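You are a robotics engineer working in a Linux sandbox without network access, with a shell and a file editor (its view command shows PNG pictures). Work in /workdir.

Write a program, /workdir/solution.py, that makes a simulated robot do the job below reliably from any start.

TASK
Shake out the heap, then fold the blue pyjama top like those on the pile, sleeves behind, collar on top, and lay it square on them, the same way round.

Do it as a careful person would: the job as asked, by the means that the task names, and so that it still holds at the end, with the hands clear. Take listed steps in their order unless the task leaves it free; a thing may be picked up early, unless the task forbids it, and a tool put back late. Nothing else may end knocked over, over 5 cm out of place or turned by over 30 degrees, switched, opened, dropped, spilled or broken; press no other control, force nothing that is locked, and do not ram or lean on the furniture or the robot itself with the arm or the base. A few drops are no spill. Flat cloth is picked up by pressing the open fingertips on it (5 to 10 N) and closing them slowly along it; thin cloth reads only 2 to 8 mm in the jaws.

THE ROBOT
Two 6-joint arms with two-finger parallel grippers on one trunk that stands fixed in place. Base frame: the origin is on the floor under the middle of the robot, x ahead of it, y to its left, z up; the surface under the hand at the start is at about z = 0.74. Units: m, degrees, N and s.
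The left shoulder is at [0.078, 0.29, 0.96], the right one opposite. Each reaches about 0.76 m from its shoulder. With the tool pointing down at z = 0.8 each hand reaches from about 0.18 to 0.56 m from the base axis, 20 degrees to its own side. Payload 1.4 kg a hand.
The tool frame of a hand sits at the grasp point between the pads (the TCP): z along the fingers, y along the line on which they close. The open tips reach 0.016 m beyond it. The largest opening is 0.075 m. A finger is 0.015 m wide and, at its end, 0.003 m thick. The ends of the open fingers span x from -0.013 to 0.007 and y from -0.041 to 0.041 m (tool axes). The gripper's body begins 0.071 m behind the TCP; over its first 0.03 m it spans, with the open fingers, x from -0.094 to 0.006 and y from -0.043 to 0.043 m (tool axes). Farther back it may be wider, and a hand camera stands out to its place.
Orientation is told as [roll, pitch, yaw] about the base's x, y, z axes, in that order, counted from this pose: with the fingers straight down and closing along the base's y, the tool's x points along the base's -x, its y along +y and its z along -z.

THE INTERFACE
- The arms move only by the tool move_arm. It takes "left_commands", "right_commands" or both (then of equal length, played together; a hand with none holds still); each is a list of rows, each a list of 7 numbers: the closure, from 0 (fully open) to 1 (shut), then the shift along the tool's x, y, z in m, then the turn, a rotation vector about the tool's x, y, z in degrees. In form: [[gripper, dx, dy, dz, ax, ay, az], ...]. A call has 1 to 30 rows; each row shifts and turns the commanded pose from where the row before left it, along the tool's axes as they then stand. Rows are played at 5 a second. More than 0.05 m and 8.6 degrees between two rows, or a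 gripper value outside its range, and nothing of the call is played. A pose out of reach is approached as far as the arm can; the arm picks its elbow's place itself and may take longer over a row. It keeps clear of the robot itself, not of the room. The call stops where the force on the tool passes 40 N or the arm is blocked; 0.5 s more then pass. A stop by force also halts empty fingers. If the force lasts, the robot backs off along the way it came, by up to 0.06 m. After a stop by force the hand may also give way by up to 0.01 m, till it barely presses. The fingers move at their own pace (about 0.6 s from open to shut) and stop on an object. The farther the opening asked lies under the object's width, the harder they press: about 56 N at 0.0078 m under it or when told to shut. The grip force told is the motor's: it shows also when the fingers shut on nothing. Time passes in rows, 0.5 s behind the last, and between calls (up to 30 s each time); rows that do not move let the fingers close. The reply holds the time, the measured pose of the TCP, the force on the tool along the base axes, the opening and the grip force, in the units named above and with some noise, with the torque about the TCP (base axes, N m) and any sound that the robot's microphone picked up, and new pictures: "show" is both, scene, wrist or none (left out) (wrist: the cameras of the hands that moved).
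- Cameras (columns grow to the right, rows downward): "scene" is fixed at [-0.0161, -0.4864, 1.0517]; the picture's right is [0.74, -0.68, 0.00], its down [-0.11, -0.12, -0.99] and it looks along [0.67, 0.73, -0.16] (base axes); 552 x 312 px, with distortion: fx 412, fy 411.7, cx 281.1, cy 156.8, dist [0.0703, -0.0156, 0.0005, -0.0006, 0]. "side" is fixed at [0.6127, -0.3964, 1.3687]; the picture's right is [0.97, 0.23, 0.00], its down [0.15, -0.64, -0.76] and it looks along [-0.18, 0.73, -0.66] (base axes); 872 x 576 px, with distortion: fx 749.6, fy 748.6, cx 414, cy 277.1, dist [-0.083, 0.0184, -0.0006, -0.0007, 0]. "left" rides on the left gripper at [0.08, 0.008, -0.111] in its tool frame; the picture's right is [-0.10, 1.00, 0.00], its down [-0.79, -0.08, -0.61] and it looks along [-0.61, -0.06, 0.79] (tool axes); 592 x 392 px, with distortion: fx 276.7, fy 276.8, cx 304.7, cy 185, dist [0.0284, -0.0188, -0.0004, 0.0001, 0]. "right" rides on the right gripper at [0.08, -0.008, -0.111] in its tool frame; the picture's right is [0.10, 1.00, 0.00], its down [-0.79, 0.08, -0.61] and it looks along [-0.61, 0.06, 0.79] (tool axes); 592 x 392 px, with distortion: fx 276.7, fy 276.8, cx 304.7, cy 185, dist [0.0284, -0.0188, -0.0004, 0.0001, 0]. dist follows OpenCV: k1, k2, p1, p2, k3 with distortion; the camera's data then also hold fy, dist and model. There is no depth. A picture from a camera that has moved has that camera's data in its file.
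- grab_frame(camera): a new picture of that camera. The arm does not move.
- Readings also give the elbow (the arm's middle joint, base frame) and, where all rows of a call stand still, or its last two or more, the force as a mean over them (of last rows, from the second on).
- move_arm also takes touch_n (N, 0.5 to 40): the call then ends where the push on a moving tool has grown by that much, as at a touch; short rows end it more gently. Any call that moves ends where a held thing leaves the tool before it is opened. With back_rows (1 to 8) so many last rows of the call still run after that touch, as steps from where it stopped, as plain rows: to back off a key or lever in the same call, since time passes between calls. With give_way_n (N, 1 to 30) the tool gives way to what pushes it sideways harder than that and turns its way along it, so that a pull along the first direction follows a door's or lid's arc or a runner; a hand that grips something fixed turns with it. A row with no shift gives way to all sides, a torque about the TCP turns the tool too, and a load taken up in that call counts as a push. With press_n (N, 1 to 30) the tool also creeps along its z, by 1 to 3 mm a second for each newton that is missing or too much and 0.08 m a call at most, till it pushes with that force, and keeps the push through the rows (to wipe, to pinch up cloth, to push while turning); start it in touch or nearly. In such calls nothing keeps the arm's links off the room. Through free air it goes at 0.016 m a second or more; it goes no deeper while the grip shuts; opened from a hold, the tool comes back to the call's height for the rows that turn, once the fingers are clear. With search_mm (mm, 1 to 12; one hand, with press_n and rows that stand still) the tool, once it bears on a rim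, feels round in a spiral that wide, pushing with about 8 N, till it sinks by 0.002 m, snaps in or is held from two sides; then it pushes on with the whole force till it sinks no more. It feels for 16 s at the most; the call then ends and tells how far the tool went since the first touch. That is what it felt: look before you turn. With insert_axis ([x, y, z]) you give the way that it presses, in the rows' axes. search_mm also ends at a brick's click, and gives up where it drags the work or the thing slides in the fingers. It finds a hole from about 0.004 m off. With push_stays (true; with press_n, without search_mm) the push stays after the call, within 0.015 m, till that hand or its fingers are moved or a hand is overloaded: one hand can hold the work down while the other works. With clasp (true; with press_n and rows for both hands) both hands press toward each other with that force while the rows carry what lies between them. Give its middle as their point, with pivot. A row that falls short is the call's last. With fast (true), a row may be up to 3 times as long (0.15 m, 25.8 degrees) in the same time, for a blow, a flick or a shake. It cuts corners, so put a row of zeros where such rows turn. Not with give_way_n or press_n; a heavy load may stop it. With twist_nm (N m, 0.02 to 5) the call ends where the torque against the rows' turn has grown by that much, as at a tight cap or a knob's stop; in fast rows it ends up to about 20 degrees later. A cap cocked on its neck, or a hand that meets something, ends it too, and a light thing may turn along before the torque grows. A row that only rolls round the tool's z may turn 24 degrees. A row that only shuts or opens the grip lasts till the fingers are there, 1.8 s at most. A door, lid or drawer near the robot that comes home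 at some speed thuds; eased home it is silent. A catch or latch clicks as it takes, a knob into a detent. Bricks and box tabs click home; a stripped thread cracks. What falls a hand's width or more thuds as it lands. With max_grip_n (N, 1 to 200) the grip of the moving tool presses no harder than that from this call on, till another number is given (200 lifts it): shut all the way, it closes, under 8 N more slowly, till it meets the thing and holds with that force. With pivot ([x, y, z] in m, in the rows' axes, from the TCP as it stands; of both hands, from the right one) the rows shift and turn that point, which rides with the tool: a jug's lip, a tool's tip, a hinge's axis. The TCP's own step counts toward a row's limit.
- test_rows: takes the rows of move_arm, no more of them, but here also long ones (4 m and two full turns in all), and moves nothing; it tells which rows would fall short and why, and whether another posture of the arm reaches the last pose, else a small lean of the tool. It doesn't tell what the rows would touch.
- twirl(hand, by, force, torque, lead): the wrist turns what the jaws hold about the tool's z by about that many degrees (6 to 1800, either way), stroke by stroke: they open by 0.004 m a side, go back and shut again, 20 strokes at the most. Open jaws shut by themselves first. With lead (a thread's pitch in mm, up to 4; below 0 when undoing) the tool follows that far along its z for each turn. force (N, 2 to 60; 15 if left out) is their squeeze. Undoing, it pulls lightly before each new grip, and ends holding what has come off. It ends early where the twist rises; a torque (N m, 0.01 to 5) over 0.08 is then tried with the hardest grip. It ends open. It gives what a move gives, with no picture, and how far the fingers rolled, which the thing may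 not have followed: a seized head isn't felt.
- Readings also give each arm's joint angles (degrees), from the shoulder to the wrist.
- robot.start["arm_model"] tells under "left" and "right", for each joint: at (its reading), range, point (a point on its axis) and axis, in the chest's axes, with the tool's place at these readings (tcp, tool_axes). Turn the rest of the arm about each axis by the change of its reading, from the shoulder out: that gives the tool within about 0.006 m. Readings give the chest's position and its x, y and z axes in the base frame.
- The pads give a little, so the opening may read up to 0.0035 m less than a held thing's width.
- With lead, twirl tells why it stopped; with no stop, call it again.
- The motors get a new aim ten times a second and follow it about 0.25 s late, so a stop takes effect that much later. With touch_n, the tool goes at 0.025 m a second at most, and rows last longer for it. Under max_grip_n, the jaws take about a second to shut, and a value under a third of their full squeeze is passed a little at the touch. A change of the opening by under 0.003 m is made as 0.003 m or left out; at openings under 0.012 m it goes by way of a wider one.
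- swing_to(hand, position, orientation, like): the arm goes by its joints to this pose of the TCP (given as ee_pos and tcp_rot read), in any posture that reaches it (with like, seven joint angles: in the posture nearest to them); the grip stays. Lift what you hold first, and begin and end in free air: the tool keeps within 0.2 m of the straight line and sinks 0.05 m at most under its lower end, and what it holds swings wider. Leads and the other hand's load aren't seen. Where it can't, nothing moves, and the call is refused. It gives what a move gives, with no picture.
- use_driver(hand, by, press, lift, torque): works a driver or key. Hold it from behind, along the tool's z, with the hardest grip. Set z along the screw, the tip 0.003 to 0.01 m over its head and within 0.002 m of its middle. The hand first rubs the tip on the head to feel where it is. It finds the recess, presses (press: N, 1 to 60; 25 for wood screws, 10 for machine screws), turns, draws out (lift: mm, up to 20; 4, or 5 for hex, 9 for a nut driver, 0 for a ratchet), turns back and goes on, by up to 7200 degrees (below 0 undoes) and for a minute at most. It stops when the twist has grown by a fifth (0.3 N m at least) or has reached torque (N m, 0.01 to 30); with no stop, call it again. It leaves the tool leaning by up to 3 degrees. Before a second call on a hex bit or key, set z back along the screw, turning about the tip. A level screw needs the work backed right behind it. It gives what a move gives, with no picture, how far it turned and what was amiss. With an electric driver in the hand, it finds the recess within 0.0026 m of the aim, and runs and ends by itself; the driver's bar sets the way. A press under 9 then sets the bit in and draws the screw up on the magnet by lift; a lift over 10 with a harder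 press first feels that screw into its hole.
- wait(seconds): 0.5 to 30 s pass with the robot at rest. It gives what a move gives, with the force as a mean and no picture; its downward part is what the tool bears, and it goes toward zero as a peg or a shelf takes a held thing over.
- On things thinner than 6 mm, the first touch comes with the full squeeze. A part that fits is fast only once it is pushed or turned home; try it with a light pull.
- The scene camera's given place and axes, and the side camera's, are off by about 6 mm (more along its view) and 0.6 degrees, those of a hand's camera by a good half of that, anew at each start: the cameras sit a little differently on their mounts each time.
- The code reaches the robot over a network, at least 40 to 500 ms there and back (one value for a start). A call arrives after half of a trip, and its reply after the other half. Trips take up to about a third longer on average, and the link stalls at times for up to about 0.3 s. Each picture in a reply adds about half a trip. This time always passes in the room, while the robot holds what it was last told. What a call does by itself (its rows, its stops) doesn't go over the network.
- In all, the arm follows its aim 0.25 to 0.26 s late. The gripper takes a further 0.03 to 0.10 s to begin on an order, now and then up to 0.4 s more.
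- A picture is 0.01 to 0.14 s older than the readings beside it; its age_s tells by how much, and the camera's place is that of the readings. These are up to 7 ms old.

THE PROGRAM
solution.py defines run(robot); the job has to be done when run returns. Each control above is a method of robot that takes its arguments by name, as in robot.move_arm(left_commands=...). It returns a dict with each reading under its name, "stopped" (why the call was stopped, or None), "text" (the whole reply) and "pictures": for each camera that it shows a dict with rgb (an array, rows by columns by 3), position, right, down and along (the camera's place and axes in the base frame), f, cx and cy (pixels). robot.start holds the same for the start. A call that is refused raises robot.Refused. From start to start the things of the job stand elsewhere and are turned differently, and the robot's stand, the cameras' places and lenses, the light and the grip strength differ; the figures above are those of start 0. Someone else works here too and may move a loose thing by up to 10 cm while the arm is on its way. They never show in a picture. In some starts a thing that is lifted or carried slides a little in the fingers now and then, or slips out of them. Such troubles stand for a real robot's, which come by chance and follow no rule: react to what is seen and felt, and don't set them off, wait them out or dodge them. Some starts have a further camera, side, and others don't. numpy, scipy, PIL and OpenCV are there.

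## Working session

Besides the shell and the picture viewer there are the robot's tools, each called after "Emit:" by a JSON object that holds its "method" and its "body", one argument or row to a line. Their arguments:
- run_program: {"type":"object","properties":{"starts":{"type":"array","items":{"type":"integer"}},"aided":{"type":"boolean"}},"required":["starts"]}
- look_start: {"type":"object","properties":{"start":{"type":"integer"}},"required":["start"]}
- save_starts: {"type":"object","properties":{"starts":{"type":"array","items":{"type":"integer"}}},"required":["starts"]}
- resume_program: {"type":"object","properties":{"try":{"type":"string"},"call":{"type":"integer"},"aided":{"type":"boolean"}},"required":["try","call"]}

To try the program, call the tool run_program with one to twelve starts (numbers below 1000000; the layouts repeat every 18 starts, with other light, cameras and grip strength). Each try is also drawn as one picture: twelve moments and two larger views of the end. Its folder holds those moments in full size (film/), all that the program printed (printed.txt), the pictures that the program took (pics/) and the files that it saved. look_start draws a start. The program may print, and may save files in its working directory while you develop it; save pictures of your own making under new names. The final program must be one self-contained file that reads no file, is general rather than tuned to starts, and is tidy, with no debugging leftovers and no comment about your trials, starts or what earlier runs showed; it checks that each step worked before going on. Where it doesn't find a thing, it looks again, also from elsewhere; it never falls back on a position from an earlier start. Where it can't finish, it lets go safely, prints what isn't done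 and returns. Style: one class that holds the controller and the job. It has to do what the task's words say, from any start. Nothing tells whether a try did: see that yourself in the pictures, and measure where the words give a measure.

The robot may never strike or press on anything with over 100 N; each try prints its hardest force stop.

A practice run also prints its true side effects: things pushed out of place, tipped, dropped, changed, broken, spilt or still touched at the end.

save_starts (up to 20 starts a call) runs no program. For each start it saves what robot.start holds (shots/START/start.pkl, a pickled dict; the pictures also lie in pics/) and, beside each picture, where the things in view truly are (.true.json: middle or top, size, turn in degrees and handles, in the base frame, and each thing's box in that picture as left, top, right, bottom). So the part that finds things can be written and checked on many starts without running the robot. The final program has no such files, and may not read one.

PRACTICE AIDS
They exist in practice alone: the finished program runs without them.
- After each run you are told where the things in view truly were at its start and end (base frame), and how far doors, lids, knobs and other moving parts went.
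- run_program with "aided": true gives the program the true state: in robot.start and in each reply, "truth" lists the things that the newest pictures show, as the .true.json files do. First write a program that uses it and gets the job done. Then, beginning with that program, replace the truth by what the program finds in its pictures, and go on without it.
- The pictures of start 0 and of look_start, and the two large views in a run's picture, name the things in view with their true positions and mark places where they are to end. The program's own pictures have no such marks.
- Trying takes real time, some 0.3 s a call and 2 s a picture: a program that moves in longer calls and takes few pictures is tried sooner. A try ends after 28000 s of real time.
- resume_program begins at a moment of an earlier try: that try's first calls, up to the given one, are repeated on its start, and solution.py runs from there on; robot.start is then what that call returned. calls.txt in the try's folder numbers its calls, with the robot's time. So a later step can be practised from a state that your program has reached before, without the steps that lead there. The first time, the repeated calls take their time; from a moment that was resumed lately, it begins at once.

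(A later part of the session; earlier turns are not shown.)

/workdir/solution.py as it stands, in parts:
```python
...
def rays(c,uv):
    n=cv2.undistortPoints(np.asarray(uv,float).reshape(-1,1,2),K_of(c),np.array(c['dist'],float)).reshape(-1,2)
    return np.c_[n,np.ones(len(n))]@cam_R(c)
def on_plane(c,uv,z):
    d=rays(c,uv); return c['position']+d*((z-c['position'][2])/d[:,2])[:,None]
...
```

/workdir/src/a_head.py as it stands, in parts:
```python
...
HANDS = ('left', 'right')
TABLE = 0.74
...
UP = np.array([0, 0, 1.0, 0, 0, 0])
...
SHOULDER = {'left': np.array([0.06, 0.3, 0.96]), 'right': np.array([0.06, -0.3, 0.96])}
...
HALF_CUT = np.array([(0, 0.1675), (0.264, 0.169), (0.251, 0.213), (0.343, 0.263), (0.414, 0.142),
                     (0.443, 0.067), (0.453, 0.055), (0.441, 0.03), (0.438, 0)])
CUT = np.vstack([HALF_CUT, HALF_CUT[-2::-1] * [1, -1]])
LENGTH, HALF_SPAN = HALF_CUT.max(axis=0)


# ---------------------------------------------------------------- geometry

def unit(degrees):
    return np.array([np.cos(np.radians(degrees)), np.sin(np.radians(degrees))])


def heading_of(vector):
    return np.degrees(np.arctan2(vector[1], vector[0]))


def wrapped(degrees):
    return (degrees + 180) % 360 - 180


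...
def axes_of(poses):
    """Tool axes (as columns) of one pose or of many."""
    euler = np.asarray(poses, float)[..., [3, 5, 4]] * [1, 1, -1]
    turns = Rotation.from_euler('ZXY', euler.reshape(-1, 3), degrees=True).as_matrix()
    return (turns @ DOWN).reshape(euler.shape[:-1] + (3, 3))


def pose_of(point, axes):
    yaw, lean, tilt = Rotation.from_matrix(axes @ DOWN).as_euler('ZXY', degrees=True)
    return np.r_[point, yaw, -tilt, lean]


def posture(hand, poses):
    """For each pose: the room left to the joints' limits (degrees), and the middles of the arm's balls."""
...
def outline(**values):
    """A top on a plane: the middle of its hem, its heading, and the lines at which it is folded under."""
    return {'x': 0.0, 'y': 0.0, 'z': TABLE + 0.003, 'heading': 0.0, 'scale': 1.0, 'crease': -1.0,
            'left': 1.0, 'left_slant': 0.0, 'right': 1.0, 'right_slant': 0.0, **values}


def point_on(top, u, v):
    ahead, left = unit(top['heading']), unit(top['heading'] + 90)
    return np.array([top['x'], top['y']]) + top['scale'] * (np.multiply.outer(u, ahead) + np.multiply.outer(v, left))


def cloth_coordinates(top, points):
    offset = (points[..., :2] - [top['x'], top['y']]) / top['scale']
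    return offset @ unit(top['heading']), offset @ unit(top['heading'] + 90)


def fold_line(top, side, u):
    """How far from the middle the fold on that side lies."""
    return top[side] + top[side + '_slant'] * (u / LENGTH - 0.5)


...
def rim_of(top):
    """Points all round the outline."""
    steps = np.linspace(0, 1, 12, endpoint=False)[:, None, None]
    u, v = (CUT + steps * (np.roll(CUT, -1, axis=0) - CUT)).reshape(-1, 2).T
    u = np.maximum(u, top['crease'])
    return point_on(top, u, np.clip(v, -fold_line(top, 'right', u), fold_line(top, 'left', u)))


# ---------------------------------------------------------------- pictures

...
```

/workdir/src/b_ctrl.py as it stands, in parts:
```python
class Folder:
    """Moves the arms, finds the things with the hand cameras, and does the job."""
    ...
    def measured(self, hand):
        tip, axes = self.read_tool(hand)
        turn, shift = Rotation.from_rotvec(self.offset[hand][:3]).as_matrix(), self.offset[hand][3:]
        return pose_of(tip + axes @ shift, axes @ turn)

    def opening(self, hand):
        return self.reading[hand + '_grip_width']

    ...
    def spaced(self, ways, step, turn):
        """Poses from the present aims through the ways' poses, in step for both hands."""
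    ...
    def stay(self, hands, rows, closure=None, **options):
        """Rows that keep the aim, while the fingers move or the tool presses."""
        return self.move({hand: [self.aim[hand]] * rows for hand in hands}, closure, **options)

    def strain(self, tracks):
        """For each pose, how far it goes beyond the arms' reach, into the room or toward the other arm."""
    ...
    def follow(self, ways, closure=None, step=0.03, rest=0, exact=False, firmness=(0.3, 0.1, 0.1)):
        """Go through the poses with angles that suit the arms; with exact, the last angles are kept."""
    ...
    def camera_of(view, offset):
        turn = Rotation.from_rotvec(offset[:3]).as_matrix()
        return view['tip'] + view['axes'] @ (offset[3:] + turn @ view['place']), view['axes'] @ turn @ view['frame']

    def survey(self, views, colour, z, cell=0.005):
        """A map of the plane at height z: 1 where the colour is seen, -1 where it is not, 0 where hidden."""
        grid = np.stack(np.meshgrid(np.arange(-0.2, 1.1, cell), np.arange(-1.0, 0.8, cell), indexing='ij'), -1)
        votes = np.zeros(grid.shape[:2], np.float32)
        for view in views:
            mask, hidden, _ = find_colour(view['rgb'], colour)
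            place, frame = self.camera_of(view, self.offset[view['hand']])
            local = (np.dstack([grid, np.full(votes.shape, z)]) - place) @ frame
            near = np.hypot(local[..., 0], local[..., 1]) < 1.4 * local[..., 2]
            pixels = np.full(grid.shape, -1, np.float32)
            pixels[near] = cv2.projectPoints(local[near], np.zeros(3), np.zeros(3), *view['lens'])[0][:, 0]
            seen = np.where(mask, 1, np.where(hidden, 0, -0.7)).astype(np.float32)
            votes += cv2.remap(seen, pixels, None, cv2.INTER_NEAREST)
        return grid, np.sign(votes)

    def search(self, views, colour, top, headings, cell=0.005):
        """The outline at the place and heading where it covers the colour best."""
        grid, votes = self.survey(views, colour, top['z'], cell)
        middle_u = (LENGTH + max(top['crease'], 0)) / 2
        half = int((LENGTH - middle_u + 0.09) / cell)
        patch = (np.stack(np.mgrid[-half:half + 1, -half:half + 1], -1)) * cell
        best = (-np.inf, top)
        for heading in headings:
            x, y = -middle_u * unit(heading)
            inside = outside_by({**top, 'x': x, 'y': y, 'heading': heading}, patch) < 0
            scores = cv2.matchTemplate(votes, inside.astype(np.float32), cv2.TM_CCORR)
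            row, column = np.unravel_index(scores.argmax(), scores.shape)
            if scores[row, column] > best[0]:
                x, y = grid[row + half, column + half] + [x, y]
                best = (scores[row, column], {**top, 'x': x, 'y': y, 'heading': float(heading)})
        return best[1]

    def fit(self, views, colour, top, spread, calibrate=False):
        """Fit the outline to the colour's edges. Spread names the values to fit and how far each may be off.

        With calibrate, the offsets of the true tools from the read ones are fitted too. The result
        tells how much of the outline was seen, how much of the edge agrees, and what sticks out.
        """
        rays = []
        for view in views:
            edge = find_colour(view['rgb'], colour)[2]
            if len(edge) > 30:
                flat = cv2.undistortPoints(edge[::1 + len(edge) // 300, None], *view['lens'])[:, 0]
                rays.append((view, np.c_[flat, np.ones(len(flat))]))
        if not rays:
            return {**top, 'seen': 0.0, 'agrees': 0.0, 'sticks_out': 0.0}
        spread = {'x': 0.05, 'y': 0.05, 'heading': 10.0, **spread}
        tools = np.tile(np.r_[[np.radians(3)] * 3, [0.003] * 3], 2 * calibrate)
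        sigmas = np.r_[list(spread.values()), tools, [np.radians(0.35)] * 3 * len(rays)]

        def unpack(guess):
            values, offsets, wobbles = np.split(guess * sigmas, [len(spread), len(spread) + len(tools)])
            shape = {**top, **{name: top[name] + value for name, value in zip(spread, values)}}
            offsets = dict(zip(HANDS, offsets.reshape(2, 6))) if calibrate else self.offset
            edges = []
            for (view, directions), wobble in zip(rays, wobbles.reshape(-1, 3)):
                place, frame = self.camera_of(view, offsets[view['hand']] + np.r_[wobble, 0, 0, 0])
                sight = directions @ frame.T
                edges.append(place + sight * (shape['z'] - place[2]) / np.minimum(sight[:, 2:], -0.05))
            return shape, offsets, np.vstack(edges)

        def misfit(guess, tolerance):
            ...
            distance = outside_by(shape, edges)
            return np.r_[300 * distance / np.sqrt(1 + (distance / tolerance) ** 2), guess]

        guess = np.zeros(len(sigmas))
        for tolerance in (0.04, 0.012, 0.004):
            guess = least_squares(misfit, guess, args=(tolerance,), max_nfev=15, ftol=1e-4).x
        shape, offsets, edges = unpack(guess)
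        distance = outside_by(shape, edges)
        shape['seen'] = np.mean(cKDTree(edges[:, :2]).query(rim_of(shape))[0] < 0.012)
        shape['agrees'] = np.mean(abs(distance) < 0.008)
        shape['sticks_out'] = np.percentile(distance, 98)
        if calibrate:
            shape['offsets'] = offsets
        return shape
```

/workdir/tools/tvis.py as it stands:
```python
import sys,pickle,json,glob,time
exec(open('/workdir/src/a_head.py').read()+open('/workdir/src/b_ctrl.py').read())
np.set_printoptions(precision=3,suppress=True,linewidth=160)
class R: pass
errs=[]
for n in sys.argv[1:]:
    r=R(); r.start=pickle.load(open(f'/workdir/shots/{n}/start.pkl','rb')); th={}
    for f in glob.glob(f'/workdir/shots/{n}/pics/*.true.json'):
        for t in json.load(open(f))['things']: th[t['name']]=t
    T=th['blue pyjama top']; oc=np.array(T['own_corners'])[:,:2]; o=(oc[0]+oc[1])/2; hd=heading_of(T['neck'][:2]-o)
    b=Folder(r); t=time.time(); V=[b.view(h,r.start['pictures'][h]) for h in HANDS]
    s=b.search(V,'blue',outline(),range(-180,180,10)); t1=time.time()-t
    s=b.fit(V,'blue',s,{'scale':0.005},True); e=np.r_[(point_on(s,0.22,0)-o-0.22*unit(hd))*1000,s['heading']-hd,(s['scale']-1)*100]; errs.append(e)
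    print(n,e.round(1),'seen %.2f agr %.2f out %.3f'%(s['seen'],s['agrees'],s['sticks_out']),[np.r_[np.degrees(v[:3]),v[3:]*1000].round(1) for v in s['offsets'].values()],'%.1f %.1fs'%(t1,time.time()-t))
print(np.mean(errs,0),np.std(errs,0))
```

View /workdir/tmp/a.png

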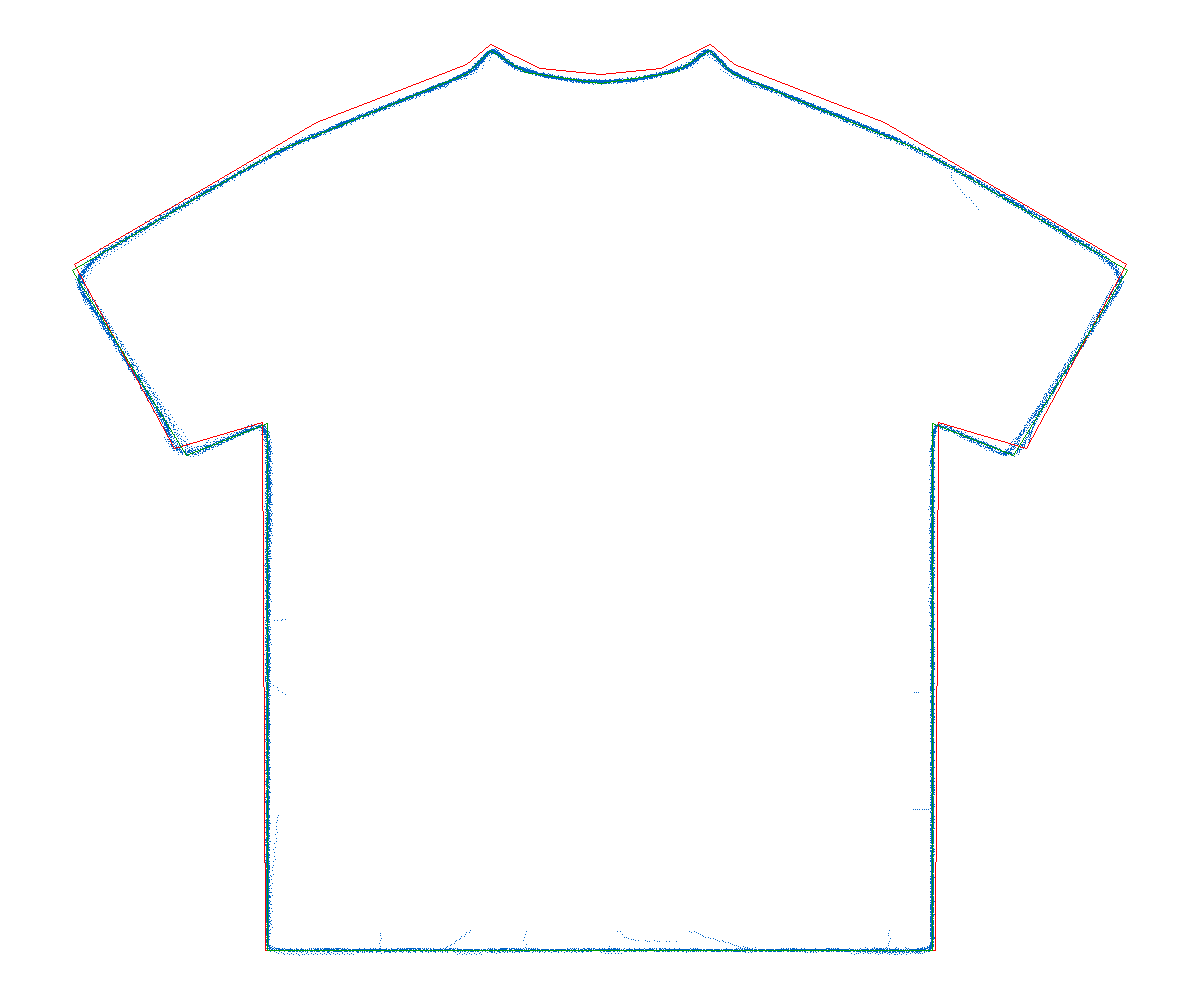

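```bash
cd /workdir && python3 - <<'E'
import re
s=open('src/a_head.py').read()
s=re.sub(r"HALF_CUT = np.array\(.*?\)\]\)\n","""HALF_CUT = np.array([(0, 0.166), (0.263, 0.166), (0.247, 0.207), (0.340, 0.263), (0.399, 0.163),
                     (0.438, 0.066), (0.450, 0.055), (0.439, 0.037), (0.434, 0)])
""",s,flags=re.S,count=1)
s=s.replace("LENGTH, HALF_SPAN = HALF_CUT.max(axis=0)\n","""LENGTH, HALF_SPAN = HALF_CUT.max(axis=0)
HALF_WIDTH = 0.089                # of a folded top
CREASE = 0.217                    # where it is folded across, so that the hem stays hidden
SIDE_GRIPS = {'left': 0.392, 'right': 0.025}   # where along a side fold each hand pinches
PINCH_OPENING = 0.06
PLEAT = 0.02                      # how far a pinched fold reaches up between the fingers
""")
s=s.replace('''def cloth_coordinates(top, points):''','''def middle_of(top):
    return point_on(top, (LENGTH + max(top['crease'], 0)) / 2, 0)


def cloth_coordinates(top, points):''')
open('src/a_head.py','w').write(s)
s=open('src/b_ctrl.py').read()
s=s.replace("def fit(self, views, colour, top, spread, calibrate=False):","def fit(self, views, colour, top, spread, calibrate=False, around=None):")
s=s.replace("""        With calibrate, the offsets of the true tools from the read ones are fitted too. The result
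        tells how much of the outline was seen, how much of the edge agrees, and what sticks out.
""","""        With calibrate, the offsets of the true tools from the read ones are fitted too; with around, only
        edges near that point count. The result tells how much of the outline was seen, how much of the
        edge agrees, and how far any of it sticks out.
""")
s=s.replace("""            if len(edge) > 30:
                flat = cv2.undistortPoints(edge[::1 + len(edge) // 300, None], *view['lens'])[:, 0]
                rays.append((view, np.c_[flat, np.ones(len(flat))]))
""","""            if len(edge) < 30:
                continue
            directions = np.c_[cv2.undistortPoints(edge[:, None], *view['lens'])[:, 0], np.ones(len(edge))]
            if around is not None:
                spots = self.on_plane(view, self.offset[view['hand']], directions, top['z'])
                directions = directions[np.linalg.norm(spots - around, axis=1) < 0.16]
            if len(directions) >= 30:
                rays.append((view, directions[::1 + len(directions) // 300]))
""")
s=s.replace("""            edges = []
            for (view, directions), wobble in zip(rays, wobbles.reshape(-1, 3)):
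                place, frame = self.camera_of(view, offsets[view['hand']] + np.r_[wobble, 0, 0, 0])
                sight = directions @ frame.T
                edges.append(place + sight * (shape['z'] - place[2]) / np.minimum(sight[:, 2:], -0.05))
            return shape, offsets, np.vstack(edges)
""","""            edges = [self.on_plane(view, offsets[view['hand']] + np.r_[wobble, 0, 0, 0], directions, shape['z'])
                     for (view, directions), wobble in zip(rays, wobbles.reshape(-1, 3))]
            return shape, offsets, np.vstack(edges)
""")
s=s.replace("cKDTree(edges[:, :2])","cKDTree(edges)")
s=s.replace("""    def survey(self""","""    def on_plane(self, view, offset, directions, z):
        place, frame = self.camera_of(view, offset)
        sight = directions @ frame.T
        return place[:2] + sight[:, :2] * (z - place[2]) / np.minimum(sight[:, 2:], -0.05)

    def survey(self""")
s=s.replace('''        """The outline at the place and heading where it covers the colour best."""''','''        """The outline at the places and headings where it covers the colour best, the best first."""''')
s=s.replace("""        best = (-np.inf, top)
""","""        found = []
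""")
s=s.replace("""            if scores[row, column] > best[0]:
                x, y = grid[row + half, column + half] + [x, y]
                best = (scores[row, column], {**top, 'x': x, 'y': y, 'heading': float(heading)})
        return best[1]
""","""            x, y = grid[row + half, column + half] + [x, y]
            found.append((scores[row, column], {**top, 'x': x, 'y': y, 'heading': float(heading)}))
        return [shape for _, shape in sorted(found, key=lambda pair: -pair[0])]

    def locate(self, views, colour, top, spread, turn, calibrate=False):
        \"\"\"The best fit of the outline anywhere on the table, turned by up to turn degrees.\"\"\"
        guesses = []
        for guess in self.search(views, colour, top, top['heading'] + np.arange(-turn, turn + 1, 10)):
            if all(abs(wrapped(guess['heading'] - other['heading'])) > 25 for other in guesses):
                guesses.append(guess)
        fits = [self.fit(views, colour, guess, spread, calibrate) for guess in guesses[:6]]
        return max(fits, key=lambda shape: shape['seen'] + shape['agrees'])
""")
open('src/b_ctrl.py','w').write(s)
E
cat > src/c_job.py <<'E'
    def look_over(self, near, y, yaw=0.0, z=1.05):
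        """Both cameras look over the table from the line x = near on, at either side of y."""
        y = np.clip(y, -0.15, 0.12)
        self.follow({hand: [near + 0.03, y + side * 0.17, z, yaw, -5, 0] for hand, side in zip(HANDS, (1, -1))},
                    closure=1, step=0.044, rest=2)
        return self.snap()

    def find_top(self, expected, spread, views=()):
        """Look for the blue top on the table, from further places too until its outline is clear."""
        views = list(views)
        for shift, yaw in ((0, 0), (0.08, -25), (-0.08, 25)):
            near = np.clip(rim_of(expected)[:, 0].min(), 0.17, 0.36)
            views += self.look_over(near, middle_of(expected)[1] + shift, yaw)
            top = self.locate(views, 'blue', expected, spread, 30)
            if top['seen'] > 0.7 and top['agrees'] > 0.8:
                break
        return top

    def find_pile(self):
        """Look for the top of the pile, from further places too until its outline is clear."""
        pile = self.pile or outline(z=TABLE + 0.035, crease=0.233, left=HALF_WIDTH, right=HALF_WIDTH, x=0.08, y=-0.36)
        views = []
        for shift, yaw in ((0, 0), (0.08, -25), (-0.04, 15)):
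            x, y = middle_of(pile)
            self.follow({'left': [0.3, -0.02, 1.05, -60, 20, 0], 'right': [x - 0.08, y + shift, 1.03, yaw, 0, 0]},
                        closure=1, step=0.044, rest=2)
            views += self.snap()
            found = self.locate(views, 'green', pile, {'z': 0.008, 'scale': 0.01}, 60)
            if found['seen'] > 0.7 and found['agrees'] > 0.8:
                self.pile = found
                return found
        raise RuntimeError('the pile was not found')

    def calibrate(self):
        """Find the top lying open, and with it how the true tools are turned against the read ones."""
        views = [self.view(hand, self.robot.start['pictures'][hand]) for hand in HANDS]
        top = self.locate(views, 'blue', outline(), {'scale': 0.003}, 180, calibrate=True)
        x, y = middle_of(top) if top['agrees'] > 0.7 else (0.45, 0.0)
        self.wall = x + LENGTH / 2
        for shift, yaw in ((0, 0), (0.08, -25), (-0.08, 25)):
            views += self.look_over(max(x - LENGTH / 2, 0.17), y + shift, yaw)
            views += self.look_over(x - 0.06, y + shift, yaw, 1.0)
            top = self.locate(views, 'blue', outline(), {'scale': 0.003}, 180, calibrate=True)
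            if top['seen'] > 0.8 and top['agrees'] > 0.85:
                self.offset = top.pop('offsets')
                self.aim = {hand: self.measured(hand) for hand in HANDS}
                self.wall = rim_of(top)[:, 0].max() + 0.008
                return top
            views = []
        raise RuntimeError('the blue top was not found lying open')

    # ------------------------------------------------------------ handling cloth

    def pinch_pose(self, hand, point, yaw, z):
        """The pose with level fingertips at that point that is nearest to upright and within the arm's limits."""
        turn, tilt = (grid.ravel() for grid in np.meshgrid(np.arange(-40, 41, 4), np.arange(-44, 61, 2)))
        poses = np.c_[np.tile([*point, z], (len(turn), 1)), yaw + turn, tilt, 0 * turn]
        cost = 0.04 * turn ** 2 + 0.01 * tilt ** 2
        for height in (0, 0.04):
            cost = cost + (self.strain({hand: poses + height * UP}) ** 2).sum(-1)
        return poses[cost.argmin()]

    def pinch(self, top, places, yaw):
        """Pinch the cloth at the places {hand: (u, v)} of the outline. Returns the poses of the pinches."""
        spots = {hand: self.pinch_pose(hand, point_on(top, *place), yaw, top['z'] - 0.003) for hand, place in places.items()}
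        self.follow({hand: spot + 0.06 * UP for hand, spot in spots.items()}, 1 - PINCH_OPENING / 0.075, 0.04, 2, exact=True)
        for view in self.snap(places):
            hand = view['hand']
            near = self.fit([view], 'blue', top, {'x': 0.005, 'y': 0.005, 'heading': 0.5}, around=spots[hand][:2])
            if near['agrees'] > 0.7:
                spots[hand][:2] = point_on(near, *places[hand])
        self.move({hand: spot + 0.018 * UP for hand, spot in spots.items()}, step=0.02, rest=2)
        for hand in spots:
            self.aim[hand] = self.measured(hand)
        self.move({hand: spot + np.r_[-0.005 * axes_of(spot)[:2, 2], 0.008, 0, 0, 0] for hand, spot in spots.items()}, rest=1)
        self.stay(spots, 6, press_n=7)
        self.stay(spots, 5, closure=1, rest=1, press_n=7)
        self.holding |= {hand for hand in spots if self.opening(hand) > 0.001}
        if not self.holding >= set(spots):
            raise RuntimeError('a pinch did not take')
        return spots

    def carry(self, keys, span, angles, step=0.025, rest=0):
        """Carry the fold between the hands through keys of [x, y, z, heading] of its middle."""
        ways = {}
        for hand, side in zip(HANDS, (1, -1)):
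            ways[hand] = [[*(key[:2] + side * span / 2 * unit(key[3])), key[2], key[3] + angles[hand][0], *angles[hand][1:]]
                          for key in np.array(keys, float)]
        self.follow(ways, step=step, rest=rest)
        if any(self.opening(hand) < 0.001 for hand in HANDS):
            raise RuntimeError('the top slipped from a hand')

    def held_fold(self, spots):
        left, right = spots['left'][:3], spots['right'][:3]
        return np.r_[(left + right) / 2, heading_of(left - right)], np.linalg.norm((left - right)[:2])

    def trim(self):
        """Take the arms' sag out of the aims that follow."""
        for hand in HANDS:
            self.aim[hand][:3] = self.measured(hand)[:3]

    def release(self, outward):
        """Open, and draw the fingers off outward so that the pleats fall flat."""
        self.holding.clear()
        self.stay(HANDS, 1, closure=0.45, rest=2)
        self.follow({hand: [self.aim[hand] + np.r_[0.03 * outward, height, 0, 0, 0] for height in (0.03, 0.11)]
                     for hand in HANDS}, step=0.02)

    # ------------------------------------------------------------ the job

    def shake_and_fold_left_side(self, top):
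        """Lift the top by its left fold line, shake it, and lay it across with that side underneath."""
        line = point_on(top, SIDE_GRIPS['right'], HALF_WIDTH)
        self.follow({'left': [0.42, min(line[1] + 0.22, 0.33), 1.0, 0, 10, 0], 'right': [0.3, line[1] - 0.12, 0.95, 0, 0, 0]}, step=0.044)
        spots = self.pinch(top, {'right': (SIDE_GRIPS['right'], HALF_WIDTH)}, top['heading'])
        self.follow({'right': np.r_[spots['right'][:2] + 0.008 * unit(top['heading']), TABLE + 0.045, spots['right'][3:5], 35]})
        spots.update(self.pinch(top, {'left': (SIDE_GRIPS['left'], HALF_WIDTH)}, top['heading']))
        (x, y, _, heading), span = self.held_fold(spots)
        across = max(0.04, rim_of(self.pile)[:, 1].max() + 0.25)
        far = min(self.wall - 0.03, 0.62)
        angles = {'left': (0, 15, 0), 'right': (0, 0, 0)}
        self.carry([[x, y, TABLE + 0.06, heading], [0.45, y, 0.97, 45], [0.5, across, 1.115, 90]], span, angles)
        hang = dict(self.aim)
        self.move({hand: [hang[hand] + [side * 0.02, 0, side * 0.01, 0, 0, 0] for side in (1, -1) * 3] + [hang[hand]]
                   for hand in HANDS}, step=0.046, rest=6)
        angles = {'left': (0, 12, -20), 'right': (0, 0, -20)}
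        self.carry([[far, across, 1.11, 90]], span, angles, rest=2)
        self.trim()
        edge = far - 0.375
        self.carry([[far, across, 1.085, 90], [edge + 0.15, across, 0.865, 90], [edge + 0.045, across, 0.768, 90],
                    [edge + PLEAT, across, 0.76, 90]], span, angles, 0.02)
        self.release(np.array([-1.0, 0]))
        expected = outline(x=edge + HALF_WIDTH, y=across - sum(SIDE_GRIPS.values()) / 2, heading=90, left=HALF_WIDTH, z=TABLE + 0.004)
        return self.find_top(expected, {'scale': 0.005, 'left': 0.02, 'left_slant': 0.02})

    def fold_right_side(self, top):
        """Lift the right fold line until the sleeve hangs free, and lay it back with the sleeve underneath."""
        places = {hand: (u, -(0.5 * HALF_WIDTH + 0.5 * (2 * HALF_WIDTH - fold_line(top, 'left', u)))) for hand, u in SIDE_GRIPS.items()}
        fold, span = self.held_fold(self.pinch(top, places, top['heading']))
        inward = unit(fold[3] + 90)
        key = lambda way, height: fold + np.r_[way * inward, height, 0]
        self.carry([key(0.01, 0.05), key(0.06, 0.125), key(0.16, 0.17)], span, {'left': (0, 12, 0), 'right': (0, 0, 0)}, 0.02, 2)
        self.trim()
        self.carry([key(0.16, 0.155), key(0.033, 0.028), key(0.012, 0.02)], span, {'left': (0, 12, 20), 'right': (0, 0, 20)}, 0.015)
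        self.release(-inward)
        expected = {**top, 'right': HALF_WIDTH, 'z': TABLE + 0.006}
        return self.find_top(expected, {'scale': 0.005, 'left': 0.01, 'left_slant': 0.01, 'right': 0.02, 'right_slant': 0.02, 'heading': 3.0})

    def lay_on_pile(self, top):
        """Lift the strip by its crease and lay it on the pile with the hem half underneath."""
        places = {'left': (CREASE, fold_line(top, 'left', CREASE) - 0.018), 'right': (CREASE, 0.018 - fold_line(top, 'right', CREASE))}
        y = point_on(top, CREASE, 0)[1]
        self.follow({'left': [0.33, y + 0.24, 0.97, 0, 0, 0], 'right': [0.38, y - 0.12, 0.95, 0, 0, 0]}, step=0.044)
        spots = self.pinch(top, {'right': places['right']}, top['heading'] - 90)
        self.follow({'right': np.r_[spots['right'][:2], TABLE + 0.02, spots['right'][3], 0, 55]})
        spots.update(self.pinch(top, {'left': places['left']}, top['heading'] - 90))
        (x, y, _, _), span = self.held_fold(spots)
        heading = top['heading'] + 90
        self.carry([[x, y, TABLE + 0.03, heading], [x, y, 1.0, heading]], span, {'left': (-180, 10, 0), 'right': (-180, 0, 50)}, 0.02)
        pile, height = self.pile, self.pile['z'] + 0.007
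        key = lambda way, above: [*(middle_of(pile) + way * unit(pile['heading'])), height + above, pile['heading'] + 90]
        angles = {'left': (-180, 30, 30), 'right': (-180, 0, 30)}
        self.carry([[0.4, -0.14, 1.03, (heading + pile['heading'] + 90) / 2 - 15], key(0.105, 0.245)], span, angles, rest=4)
        self.trim()
        self.carry([key(0.105, 0.205), key(-0.02, 0.08)], span, angles, 0.015)
        self.trim()
        self.carry([key(-0.075, 0.028), key(-0.115 + PLEAT, 0.02)], span, angles, 0.015)
        self.release(-unit(pile['heading']))

    def do_job(self):
        top = self.calibrate()
        self.find_pile()
        top = self.find_top(top, {'scale': 0.003})
        top = self.shake_and_fold_left_side(top)
        top = self.fold_right_side(top)
        self.find_pile()
        if np.linalg.norm(point_on(self.pile, LENGTH, HALF_WIDTH) - SHOULDER['left'][:2]) > 0.795:
            raise RuntimeError('the pile is out of reach')
        self.lay_on_pile(top)
        x, y = middle_of(self.pile)
        self.follow({'left': [0.3, -0.02, 1.05, -60, 20, 0], 'right': [x - 0.08, y, 1.03, 0, 0, 0]}, closure=1, step=0.044, rest=2)
        self.snap()


def run(robot):
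    try:
        Folder(robot).do_job()
    except RuntimeError as problem:
        print('Not done:', problem)
E
cat > src/z_debug.py <<'E'


# ================= DEV ONLY =================
import pickle, time, sys
np.set_printoptions(precision=3, suppress=True, linewidth=200)
def brief(t):
    return ' '.join(f"{k}={t[k]:.3f}" for k in t if k != 'offsets' and t[k] not in (1.0, -1.0, 0.0))
class Dev(Folder):
    def __init__(s, robot):
        super().__init__(robot); s.log = []; s.n = 0; s.truth = robot.start.get('truth'); s.dry = hasattr(robot, 'dry'); s.film = False
    def who(s):
        f = sys._getframe(2); out = []
        while f and len(out) < 4:
            if f.f_code.co_name not in ('move', 'follow', 'stay', 'run', 'do_job', 'main', '<module>', 'pinch_') and f.f_code.co_filename == __file__: out.append(f.f_code.co_name)
            f = f.f_back
        return out
    def shot(s, tag, cams=('side',)):
        if s.dry: return
        for c in cams:
            try: r = s.robot.grab_frame(camera=c)
            except s.robot.Refused: continue
            if r.get('truth'): s.truth = r['truth']
            if c in r['pictures']: cv2.imwrite(f'v_{s.n:03d}_{tag}_{c}.jpg', r['pictures'][c]['rgb'][:, :, ::-1])
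    def thing(s, n):
        return next((t for t in s.truth or [] if n in t['name']), None)
    def move(s, ways, closure=None, step=0.044, rest=0, **o):
        tr = s.spaced(ways, step, 8.5); st = s.strain(tr); who = s.who(); s.n += 1
        ok = super().move(ways, closure, step, rest, **o)
        out = f"#{s.n} {s.reading['time_s']:.0f}s {who[0][:8] if who else ''} n{len(st)}"
        if st.max() > 14: out += f" STRAIN {st.max():.0f}@{np.unravel_index(st.argmax(), st.shape)}".replace('np.int64', '')
        for h in ways:
            m = s.measured(h); out += f" |{h[0]} {m[:3]} {m[3:].round()} e{((m - s.aim[h])[:3] * 1000).round()} F{s.reading[h + '_wrist_force'][2]:.0f} w{s.opening(h) * 1000:.1f}"
            if 'press_n' in o: out += f" T{axes_of(m)[:, 0] @ s.reading[h + '_wrist_torque']:.2f} lean{m[5]:.1f}"
        if not ok: out += f" STOP {s.reading.get('stopped')} {[(k, s.reading[k]) for k in s.reading if 'reach' in k]}"
        print(out)
        if who and (who[0] in ('carry', 'release', 'push', 'shake_and_fold_left_side', 'lay_on_pile') or (who[0] == 'pinch' and closure == 1)): s.shot(who[0][:7], ('side', 'scene') if who[0] == 'carry' else ('side',))
        return ok
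    def snap(s, hands=HANDS):
        if s.dry: return [{'hand': h} for h in hands]
        V = super().snap(hands); s.log.append(('views', s.n, V, s.offset))
        for v in V: cv2.imwrite(f"v_{s.n:03d}_look_{v['hand']}.jpg", v['rgb'][:, :, ::-1])
        return V
    def fit(s, views, colour, top, spread, calibrate=False, around=None):
        if s.dry: return {**top, 'seen': 1, 'agrees': 1, 'sticks_out': 0}
        t = super().fit(views, colour, top, spread, calibrate, around)
        if around is not None:
            uv = cloth_coordinates(top, around); print(f"   near {views[0]['hand']} d{((point_on(t, *uv) - around) * 1000).round(1)} agrees {t['agrees']:.2f}")
        return t
    def locate(s, views, colour, top, spread, turn, calibrate=False):
        if s.dry: return s.robot.locate(s, colour, top, calibrate)
        t = super().locate(views, colour, top, spread, turn, calibrate); s.log.append(('locate', s.n, colour, t, top))
        print('  SEE', colour, brief(t), 'mid', middle_of(t), *([np.r_[np.degrees(v[:3]), v[3:] * 1000].round(1) for v in t['offsets'].values()] if calibrate and 'offsets' in t else []))
        if s.truth is not None:
            s.shot('see'); T = s.thing(colour)
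            if T: print('  TRUE', *(f'{k}={T[k]}' for k in ('centre', 'yaw', 'neck') if k in T), T.get('own_corners', '')[:2], 'neck seen', point_on(t, 0.434, 0))
        return t
def run(robot):
    b = Dev(robot); t = time.time()
    try: (main if 'main' in globals() else Dev.do_job)(b)
    except RuntimeError as problem: print('Not done:', problem)
    finally:
        b.shot('end', ('side', 'scene')); pickle.dump(b.log, open('log.pkl', 'wb')); print('real', round(time.time() - t))
E
cat > mk.sh <<'E'
#!/bin/bash
# mk.sh final | mk.sh dev [extra.py]
cd /workdir
if [ "$1" = final ]; then cat src/a_head.py src/b_ctrl.py src/c_job.py > solution.py
else shift; cat src/a_head.py src/b_ctrl.py src/c_job.py src/z_debug.py "$@" > solution.py; fi
python3 -m py_compile solution.py
E
cat > tools/dry.py <<'E'
import sys,pickle,json,glob,importlib.util,os,numpy as np
from scipy.spatial.transform import Rotation as Rot
sp=importlib.util.spec_from_file_location('sol','/workdir/solution.py'); S=importlib.util.module_from_spec(sp); sp.loader.exec_module(S)
R0=np.diag([-1.,1,-1])
class Fake:
    class Refused(Exception): pass
    def __init__(s,n):
        s.start=pickle.load(open(f'/workdir/shots/{n}/start.pkl','rb')); th={}
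        for f in glob.glob(f'/workdir/shots/{n if n else 18}/pics/*.true.json'):
            for t in json.load(open(f))['things']: th[t['name']]=t
        s.th=th; s.r=dict(s.start); s.dry=True
        s.p={h:(np.array(s.r[h+'_ee_pos']),Rot.from_euler('xyz',s.r[h+'_tcp_rot'],degrees=True).as_matrix()@R0) for h in S.HANDS}
        T=th['blue pyjama top']; s.walls=(T['centre'][0]+0.232,T['centre'][1]+0.46,T['centre'][1]-0.69); s.worst=[1,1,1]
    def locate(s,b,colour,top,cal):
        q=dict(seen=1,agrees=1,sticks_out=0)
        if cal:
            T=s.th['blue pyjama top']; oc=np.array(T['own_corners'])[:,:2]; o=(oc[0]+oc[1])/2
            return S.outline(x=o[0],y=o[1],heading=S.heading_of(T['neck'][:2]-o),offsets={h:np.zeros(6) for h in S.HANDS},**q)
        if colour=='green' and b.pile is None:
            G=s.th['folded green pyjama top']; a=G['yaw']+90; x,y=G['centre'][:2]-0.3415*S.unit(a); return {**top,'x':x,'y':y,'heading':a,**q}
        return {**top,**q}
    def move_arm(s,**k):
        s.r=dict(s.r); s.r['pictures']={}
        for h in S.HANDS:
            rows=k.get(h+'_commands') or []; p,R=s.p[h]; assert len(rows)<=30
            for r in rows:
                m=3 if k.get('fast') else 1
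                assert np.linalg.norm(r[1:4])<=0.05*m and np.linalg.norm(r[4:])<=8.6*m,r
                p=p+R@r[1:4]; R=R@Rot.from_rotvec(r[4:],degrees=True).as_matrix(); s.r[h+'_grip_width']=max(0.075*(1-r[0]),0.004)
                B=S.posture(h,S.pose_of(p+S.TIP*R[:,2],R))[1]; ok=B[:,0]>s.walls[0]-0.55
                c=[(s.walls[0]-B[:,0]-S.RADII).min(),(s.walls[1]-B[:,1]-S.RADII)[ok].min(),(B[:,1]-s.walls[2]-S.RADII)[ok].min()]; s.worst=np.minimum(s.worst,c)
            s.p[h]=(p,R); s.r[h+'_ee_pos']=p.tolist(); s.r[h+'_tcp_rot']=Rot.from_matrix(R@R0).as_euler('xyz',degrees=True).tolist()
        s.r['time_s']+=0.9+0.2*max(len(k.get(h+'_commands') or []) for h in S.HANDS); return s.r
    def wait(s,seconds): return s.r
os.chdir('/workdir/tmp')
for n in sys.argv[1:]:
    print('=====',n); f=Fake(int(n)); S.run(f); print('WALLS far/left/right',f.worst,'time %.0f'%f.r['time_s'])
E
sed -i 's/s=b.search(V,.blue.,outline(),range(-180,180,10)); t1=time.time()-t/t1=0/; s/s=b.fit(V,.blue.,s,{.scale.:0.005},True)/s=b.locate(V,"blue",outline(),{"scale":0.003},180,True)/' tools/tvis.py
python3 tools/tvis.py $(ls shots | sort -n) | sed 's/array//g' | tail -8; ./mk.sh dev && python3 tools/dry.py 7 | sed 's/  */ /g'
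```

```text
50001 [ 7.5  0.9 -0.6 -0.3] seen 1.00 agr 0.97 out 0.001 [([-0.5, -4.4,  1. ,  1.1,  0. , -3.9]), ([-0.3, -0.2,  3.4, -1.1, -0. , -5.2])] 0.0 2.0s
50002 [ 7.8 -1.2  0.7 -0.4] seen 0.94 agr 0.97 out 0.002 [([-1.6,  1.2,  1. ,  0.4,  0.4, -2.5]), ([ 0.4, -2.1,  0.4, -0.5, -0.4, -9.8])] 0.0 2.0s
50003 [ 4.9 10.8  1.  -0.6] seen 0.81 agr 0.95 out 0.001 [([-4. ,  1.5, -1.5,  0.1, 10.2, -5.4]), ([  3.5,   5.5,  -0.6,  -0.1, -10.3,  -0.2])] 0.0 2.1s
700000 [ 5.  -5.   0.4 -0.3] seen 0.93 agr 0.98 out 0.002 [([-1.3,  0.7,  1. ,  1.1,  2.7, -3.7]), ([ 0.1, -2.6,  1.2, -1.1, -2.7, -2.2])] 0.0 2.3s
700001 [-3.7  6.3 -1.5 -0.3] seen 0.99 agr 1.00 out 0.002 [([-5.7,  1.1,  1.5,  0.2,  9.2, -4.5]), ([ 4.5,  5.8,  1. , -0.1, -9.4,  2.8])] 0.0 2.2s
700002 [ 2.8  1.9  1.9 -0.2] seen 0.96 agr 0.97 out 0.001 [([-0.3,  0.2,  0.8,  0.3, -0.7, -2.3]), ([-3.9, -0.7, -0.4, -0.4,  0.7, -4.5])] 0.0 2.1s
700003 [ 9.   1.6  1.4 -0.2] seen 0.92 agr 0.97 out 0.002 [([-1.9, -1. , -0. , -0.3,  1.6,  0.1]), ([-0.3,  1.9, -1.6,  0.2, -1.6, -5.3])] 0.0 2.1s
[ 5.839  0.407  0.03  -0.168] [3.151 5.288 1.315 0.185]
===== 7
#1 2s look_ove n3 |l [0.218 0.202 1.05 ] [-0. 13. -8.] e[0. 0. 0.] F0 w4.0 |r [ 0.218 -0.138 1.05 ] [-0. 8. 10.] e[0. 0. 0.] F0 w4.0
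#2 4s look_ove n4 |l [0.383 0.202 1. ] [-0. 5. -4.] e[ 0. 0. -0.] F0 w4.0 |r [ 0.383 -0.138 1. ] [-0. 3. 6.] e[ 0. 0. -0.] F0 w4.0
#3 7s find_pil n10 |l [ 0.3 -0.02 1.05] [-57. 18. -1.] e[0. 0. 0.] F0 w4.0 |r [ 0.342 -0.36 1.03 ] [-0. 8. 0.] e[0. 0. 0.] F0 w4.0
#4 11s look_ove n11 |l [0.217 0.202 1.05 ] [-2. 14. -8.] e[0. 0. 0.] F0 w4.0 |r [ 0.217 -0.138 1.05 ] [-0. 9. 9.] e[0. 0. 0.] F0 w4.0
#5 13s shake_an n6 |l [0.42 0.33 1. ] [-0. 11. -3.] e[0. 0. 0.] F0 w4.0 |r [0.3 0.002 0.95 ] [-0. 4. 3.] e[0. 0. 0.] F0 w4.0
#6 15s pinch n6 |r [0.214 0.122 0.8 ] [ -0. -22. 0.] e[0. 0. 0.] F0 w60.0
#7 17s pinch n3 |r [0.214 0.122 0.758] [ -0. -22. 0.] e[0. 0. 0.] F0 w60.0
#8 19s pinch n1 |r [0.215 0.122 0.748] [ -0. -22. 0.] e[0. 0. 0.] F0 w60.0
#9 21s pinch n6 |r [0.215 0.122 0.748] [ -0. -22. 0.] e[0. 0. 3.] F0 w60.0 T-0.01 lean0.0
#10 23s pinch n5 |r [0.215 0.122 0.748] [ -0. -22. 0.] e[0. 0. 3.] F0 w4.0 T-0.01 lean0.0
#11 25s shake_an n5 |r [0.222 0.122 0.788] [ -0. -22. 19.] e[0. 0. 3.] F0 w4.0
#12 28s pinch n9 |l [0.581 0.12 0.8 ] [-8. 28. -0.] e[0. 0. 0.] F0 w60.0
#13 30s pinch n3 |l [0.581 0.12 0.758] [-8. 28. -0.] e[0. 0. 0.] F0 w60.0
#14 31s pinch n1 |l [0.578 0.121 0.748] [-8. 28. 0.] e[0. 0. 0.] F0 w60.0
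#15 33s pinch n6 |l [0.578 0.121 0.748] [-8. 28. 0.] e[0. 0. 3.] F0 w60.0 T0.01 lean0.0
#16 35s pinch n5 |l [0.578 0.121 0.748] [-8. 28. 0.] e[0. 0. 3.] F0 w4.0 T0.01 lean0.0
#17 42s carry n27 |l [0.5 0.224 1.118] [ 84. 28. -30.] e[0. 0. 3.] F0 w4.0 |r [ 0.5 -0.144 1.118] [ 88. 19. -25.] e[0. 0. 3.] F0 w4.0
#18 45s shake_an n7 STRAIN 46@((0), (10)) |l [0.5 0.224 1.118] [ 84. 28. -30.] e[ 0. -0. 3.] F0 w4.0 |r [ 0.5 -0.144 1.118] [ 88. 19. -25.] e[0. 0. 3.] F0 w4.0
#19 47s carry n5 |l [0.616 0.224 1.113] [ 89. 14. -41.] e[ 0. -0. 3.] F0 w4.0 |r [ 0.616 -0.144 1.113] [ 90. 17. -43.] e[0. 0. 3.] F0 w4.0
#20 55s carry n31 |l [0.261 0.224 0.76 ] [ 89. 10. -19.] e[0. 0. 0.] F0 w4.0 |r [ 0.261 -0.144 0.76 ] [ 90. 0. -20.] e[0. 0. 0.] F0 w4.0
#21 57s release n1 |l [0.261 0.224 0.76 ] [ 89. 10. -19.] e[0. 0. 0.] F0 w41.2 |r [ 0.261 -0.144 0.76 ] [ 90. 0. -20.] e[0. 0. 0.] F0 w41.2
#22 59s release n7 |l [0.231 0.224 0.87 ] [90. 10. -5.] e[0. 0. 0.] F0 w41.2 |r [ 0.231 -0.144 0.87 ] [90. -0. -5.] e[0. 0. 0.] F0 w41.2
#23 64s look_ove n19 |l [0.271 0.227 1.05 ] [ 3. 11. -6.] e[0. 0. 0.] F0 w4.0 |r [ 0.271 -0.114 1.05 ] [3. 8. 9.] e[0. 0. 0.] F0 w4.0
#24 68s pinch n14 |l [0.419 0.224 0.801] [90. 0. -0.] e[0. 0. 0.] F0 w60.0 |r [ 0.419 -0.144 0.801] [90. 0. 0.] e[0. 0. 0.] F0 w60.0
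#25 70s pinch n3 |l [0.419 0.224 0.759] [90. -0. 0.] e[0. 0. 0.] F0 w60.0 |r [ 0.419 -0.144 0.759] [90. -0. -0.] e[0. 0. 0.] F0 w60.0
#26 71s pinch n1 |l [0.419 0.224 0.749] [90. 0. -0.] e[0. 0. 0.] F0 w60.0 |r [ 0.419 -0.144 0.749] [90. -0. 0.] e[0. 0. 0.] F0 w60.0
#27 74s pinch n6 |l [0.419 0.224 0.749] [90. 0. -0.] e[0. 0. 3.] F0 w60.0 T0.02 lean-0.0 |r [ 0.419 -0.144 0.749] [90. -0. 0.] e[0. 0. 3.] F0 w60.0 T-0.00 lean0.0
#28 76s pinch n5 |l [0.419 0.224 0.749] [90. 0. -0.] e[0. 0. 3.] F0 w4.0 T0.02 lean-0.0 |r [ 0.419 -0.144 0.749] [90. -0. 0.] e[0. 0. 3.] F0 w4.0 T-0.00 lean0.0
#29 80s carry n14 |l [0.259 0.224 0.914] [90. 12. -0.] e[0. 0. 3.] F0 w4.0 |r [ 0.259 -0.143 0.914] [90. -0. 0.] e[0. 0. 3.] F0 w4.0
#30 84s carry n17 |l [0.407 0.223 0.761] [90. 12. 20.] e[0. 0. 0.] F0 w4.0 |r [ 0.407 -0.144 0.761] [90. 0. 20.] e[0. 0. 0.] F0 w4.0
#31 86s release n1 |l [0.407 0.223 0.761] [90. 12. 20.] e[0. 0. 0.] F0 w41.2 |r [ 0.407 -0.144 0.761] [90. 0. 20.] e[0. 0. 0.] F0 w41.2
#32 88s release n7 |l [0.437 0.223 0.871] [90. 10. 14.] e[0. 0. 0.] F0 w41.2 |r [ 0.437 -0.144 0.871] [90. 4. 13.] e[0. 0. 0.] F0 w41.2
#33 93s look_ove n18 |l [0.271 0.227 1.05 ] [ 3. 12. -4.] e[0. 0. 0.] F0 w4.0 |r [ 0.271 -0.114 1.05 ] [ 3. 7. 10.] e[ 0. -0. 0.] F0 w4.0
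#34 96s find_pil n10 |l [ 0.3 -0.02 1.05] [-57. 19. -1.] e[0. 0. 0.] F0 w4.0 |r [ 0.269 -0.405 1.03 ] [0. 8. 0.] e[ 0. -0. 0.] F0 w4.0
#35 99s lay_on_p n10 |l [0.33 0.288 0.97 ] [-3. 4. -0.] e[ 0. -0. 0.] F0 w4.0 |r [ 0.38 -0.072 0.95 ] [0. 2. 0.] e[ 0. -0. 0.] F0 w4.0
#36 101s pinch n5 |r [0.401 0.048 0.803] [0. 0. 0.] e[ 0. -0. 0.] F0 w60.0
#37 103s pinch n3 |r [0.401 0.048 0.761] [ 0. -0. 0.] e[ 0. -0. 0.] F0 w60.0
#38 104s pinch n1 |r [0.401 0.048 0.751] [ 0. -0. 0.] e[0. 0. 0.] F0 w60.0
#39 107s pinch n6 |r [0.401 0.048 0.751] [ 0. -0. 0.] e[0. 0. 3.] F0 w60.0 T-0.01 lean0.0
#40 109s pinch n5 |r [0.401 0.048 0.751] [ 0. -0. 0.] e[0. 0. 3.] F0 w4.0 T-0.01 lean0.0
#41 111s lay_on_p n7 |r [0.401 0.048 0.763] [ 0. 0. 37.] e[0. 0. 3.] F0 w4.0
#42 114s pinch n10 |l [0.259 0.049 0.803] [ 36. -30. -0.] e[0. 0. 0.] F0 w60.0
#43 116s pinch n3 |l [0.259 0.049 0.761] [ 36. -30. 0.] e[0. 0. 0.] F0 w60.0
#44 117s pinch n1 |l [0.261 0.05 0.751] [ 36. -30. -0.] e[ 0. -0. 0.] F0 w60.0
#45 120s pinch n6 |l [0.261 0.05 0.751] [ 36. -30. -0.] e[0. 0. 3.] F0 w60.0 T0.03 lean-0.0
#46 122s pinch n5 |l [0.261 0.05 0.751] [ 36. -30. -0.] e[0. 0. 3.] F0 w4.0 T0.03 lean-0.0
#47 128s carry n26 |l [0.259 0.049 1.003] [ 0. 10. -2.] e[0. 0. 3.] F0 w4.0 |r [0.401 0.049 1.003] [ 0. 0. 52.] e[0. 0. 3.] F0 w4.0
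#48 137s carry n32 |l [ 0.442 -0.318 1.03 ] [-83. 57. 51.] e[-0. 0. 3.] F0 w4.0 |r [ 0.464 -0.459 1.03 ] [-80. -0. 36.] e[0. 0. 3.] F0 w4.0
#49 141s carry n19 |l [ 0.318 -0.338 0.862] [-83. 40. 57.] e[0. 0. 0.] F0 w4.0 |r [ 0.34 -0.478 0.862] [-81. -7. 37.] e[0. 0. 0.] F0 w4.0
#50 144s carry n8 |l [ 0.244 -0.35 0.802] [-85. 43. 13.] e[0. 0. 0.] F0 w4.0 |r [ 0.266 -0.49 0.802] [-81. -3. 31.] e[ 0. -0. 0.] F0 w4.0
#51 145s release n1 |l [ 0.244 -0.35 0.802] [-85. 43. 13.] e[0. 0. 0.] F0 w41.2 |r [ 0.266 -0.49 0.802] [-81. -3. 31.] e[ 0. -0. 0.] F0 w41.2
#52 148s release n7 |l [ 0.214 -0.354 0.912] [-85. 49. 4.] e[0. 0. 0.] F0 w41.2 |r [ 0.237 -0.495 0.912] [-81. -0. 25.] e[-0. 0. 0.] F0 w41.2
#53 152s n17 |l [ 0.3 -0.02 1.05] [-61. 23. 0.] e[-0. -0. 0.] F0 w4.0 |r [ 0.269 -0.405 1.03 ] [-3. 7. -1.] e[-0. -0. 0.] F0 w4.0
real 3
WALLS far/left/right [0.018 0.102 0.049] time 152
```

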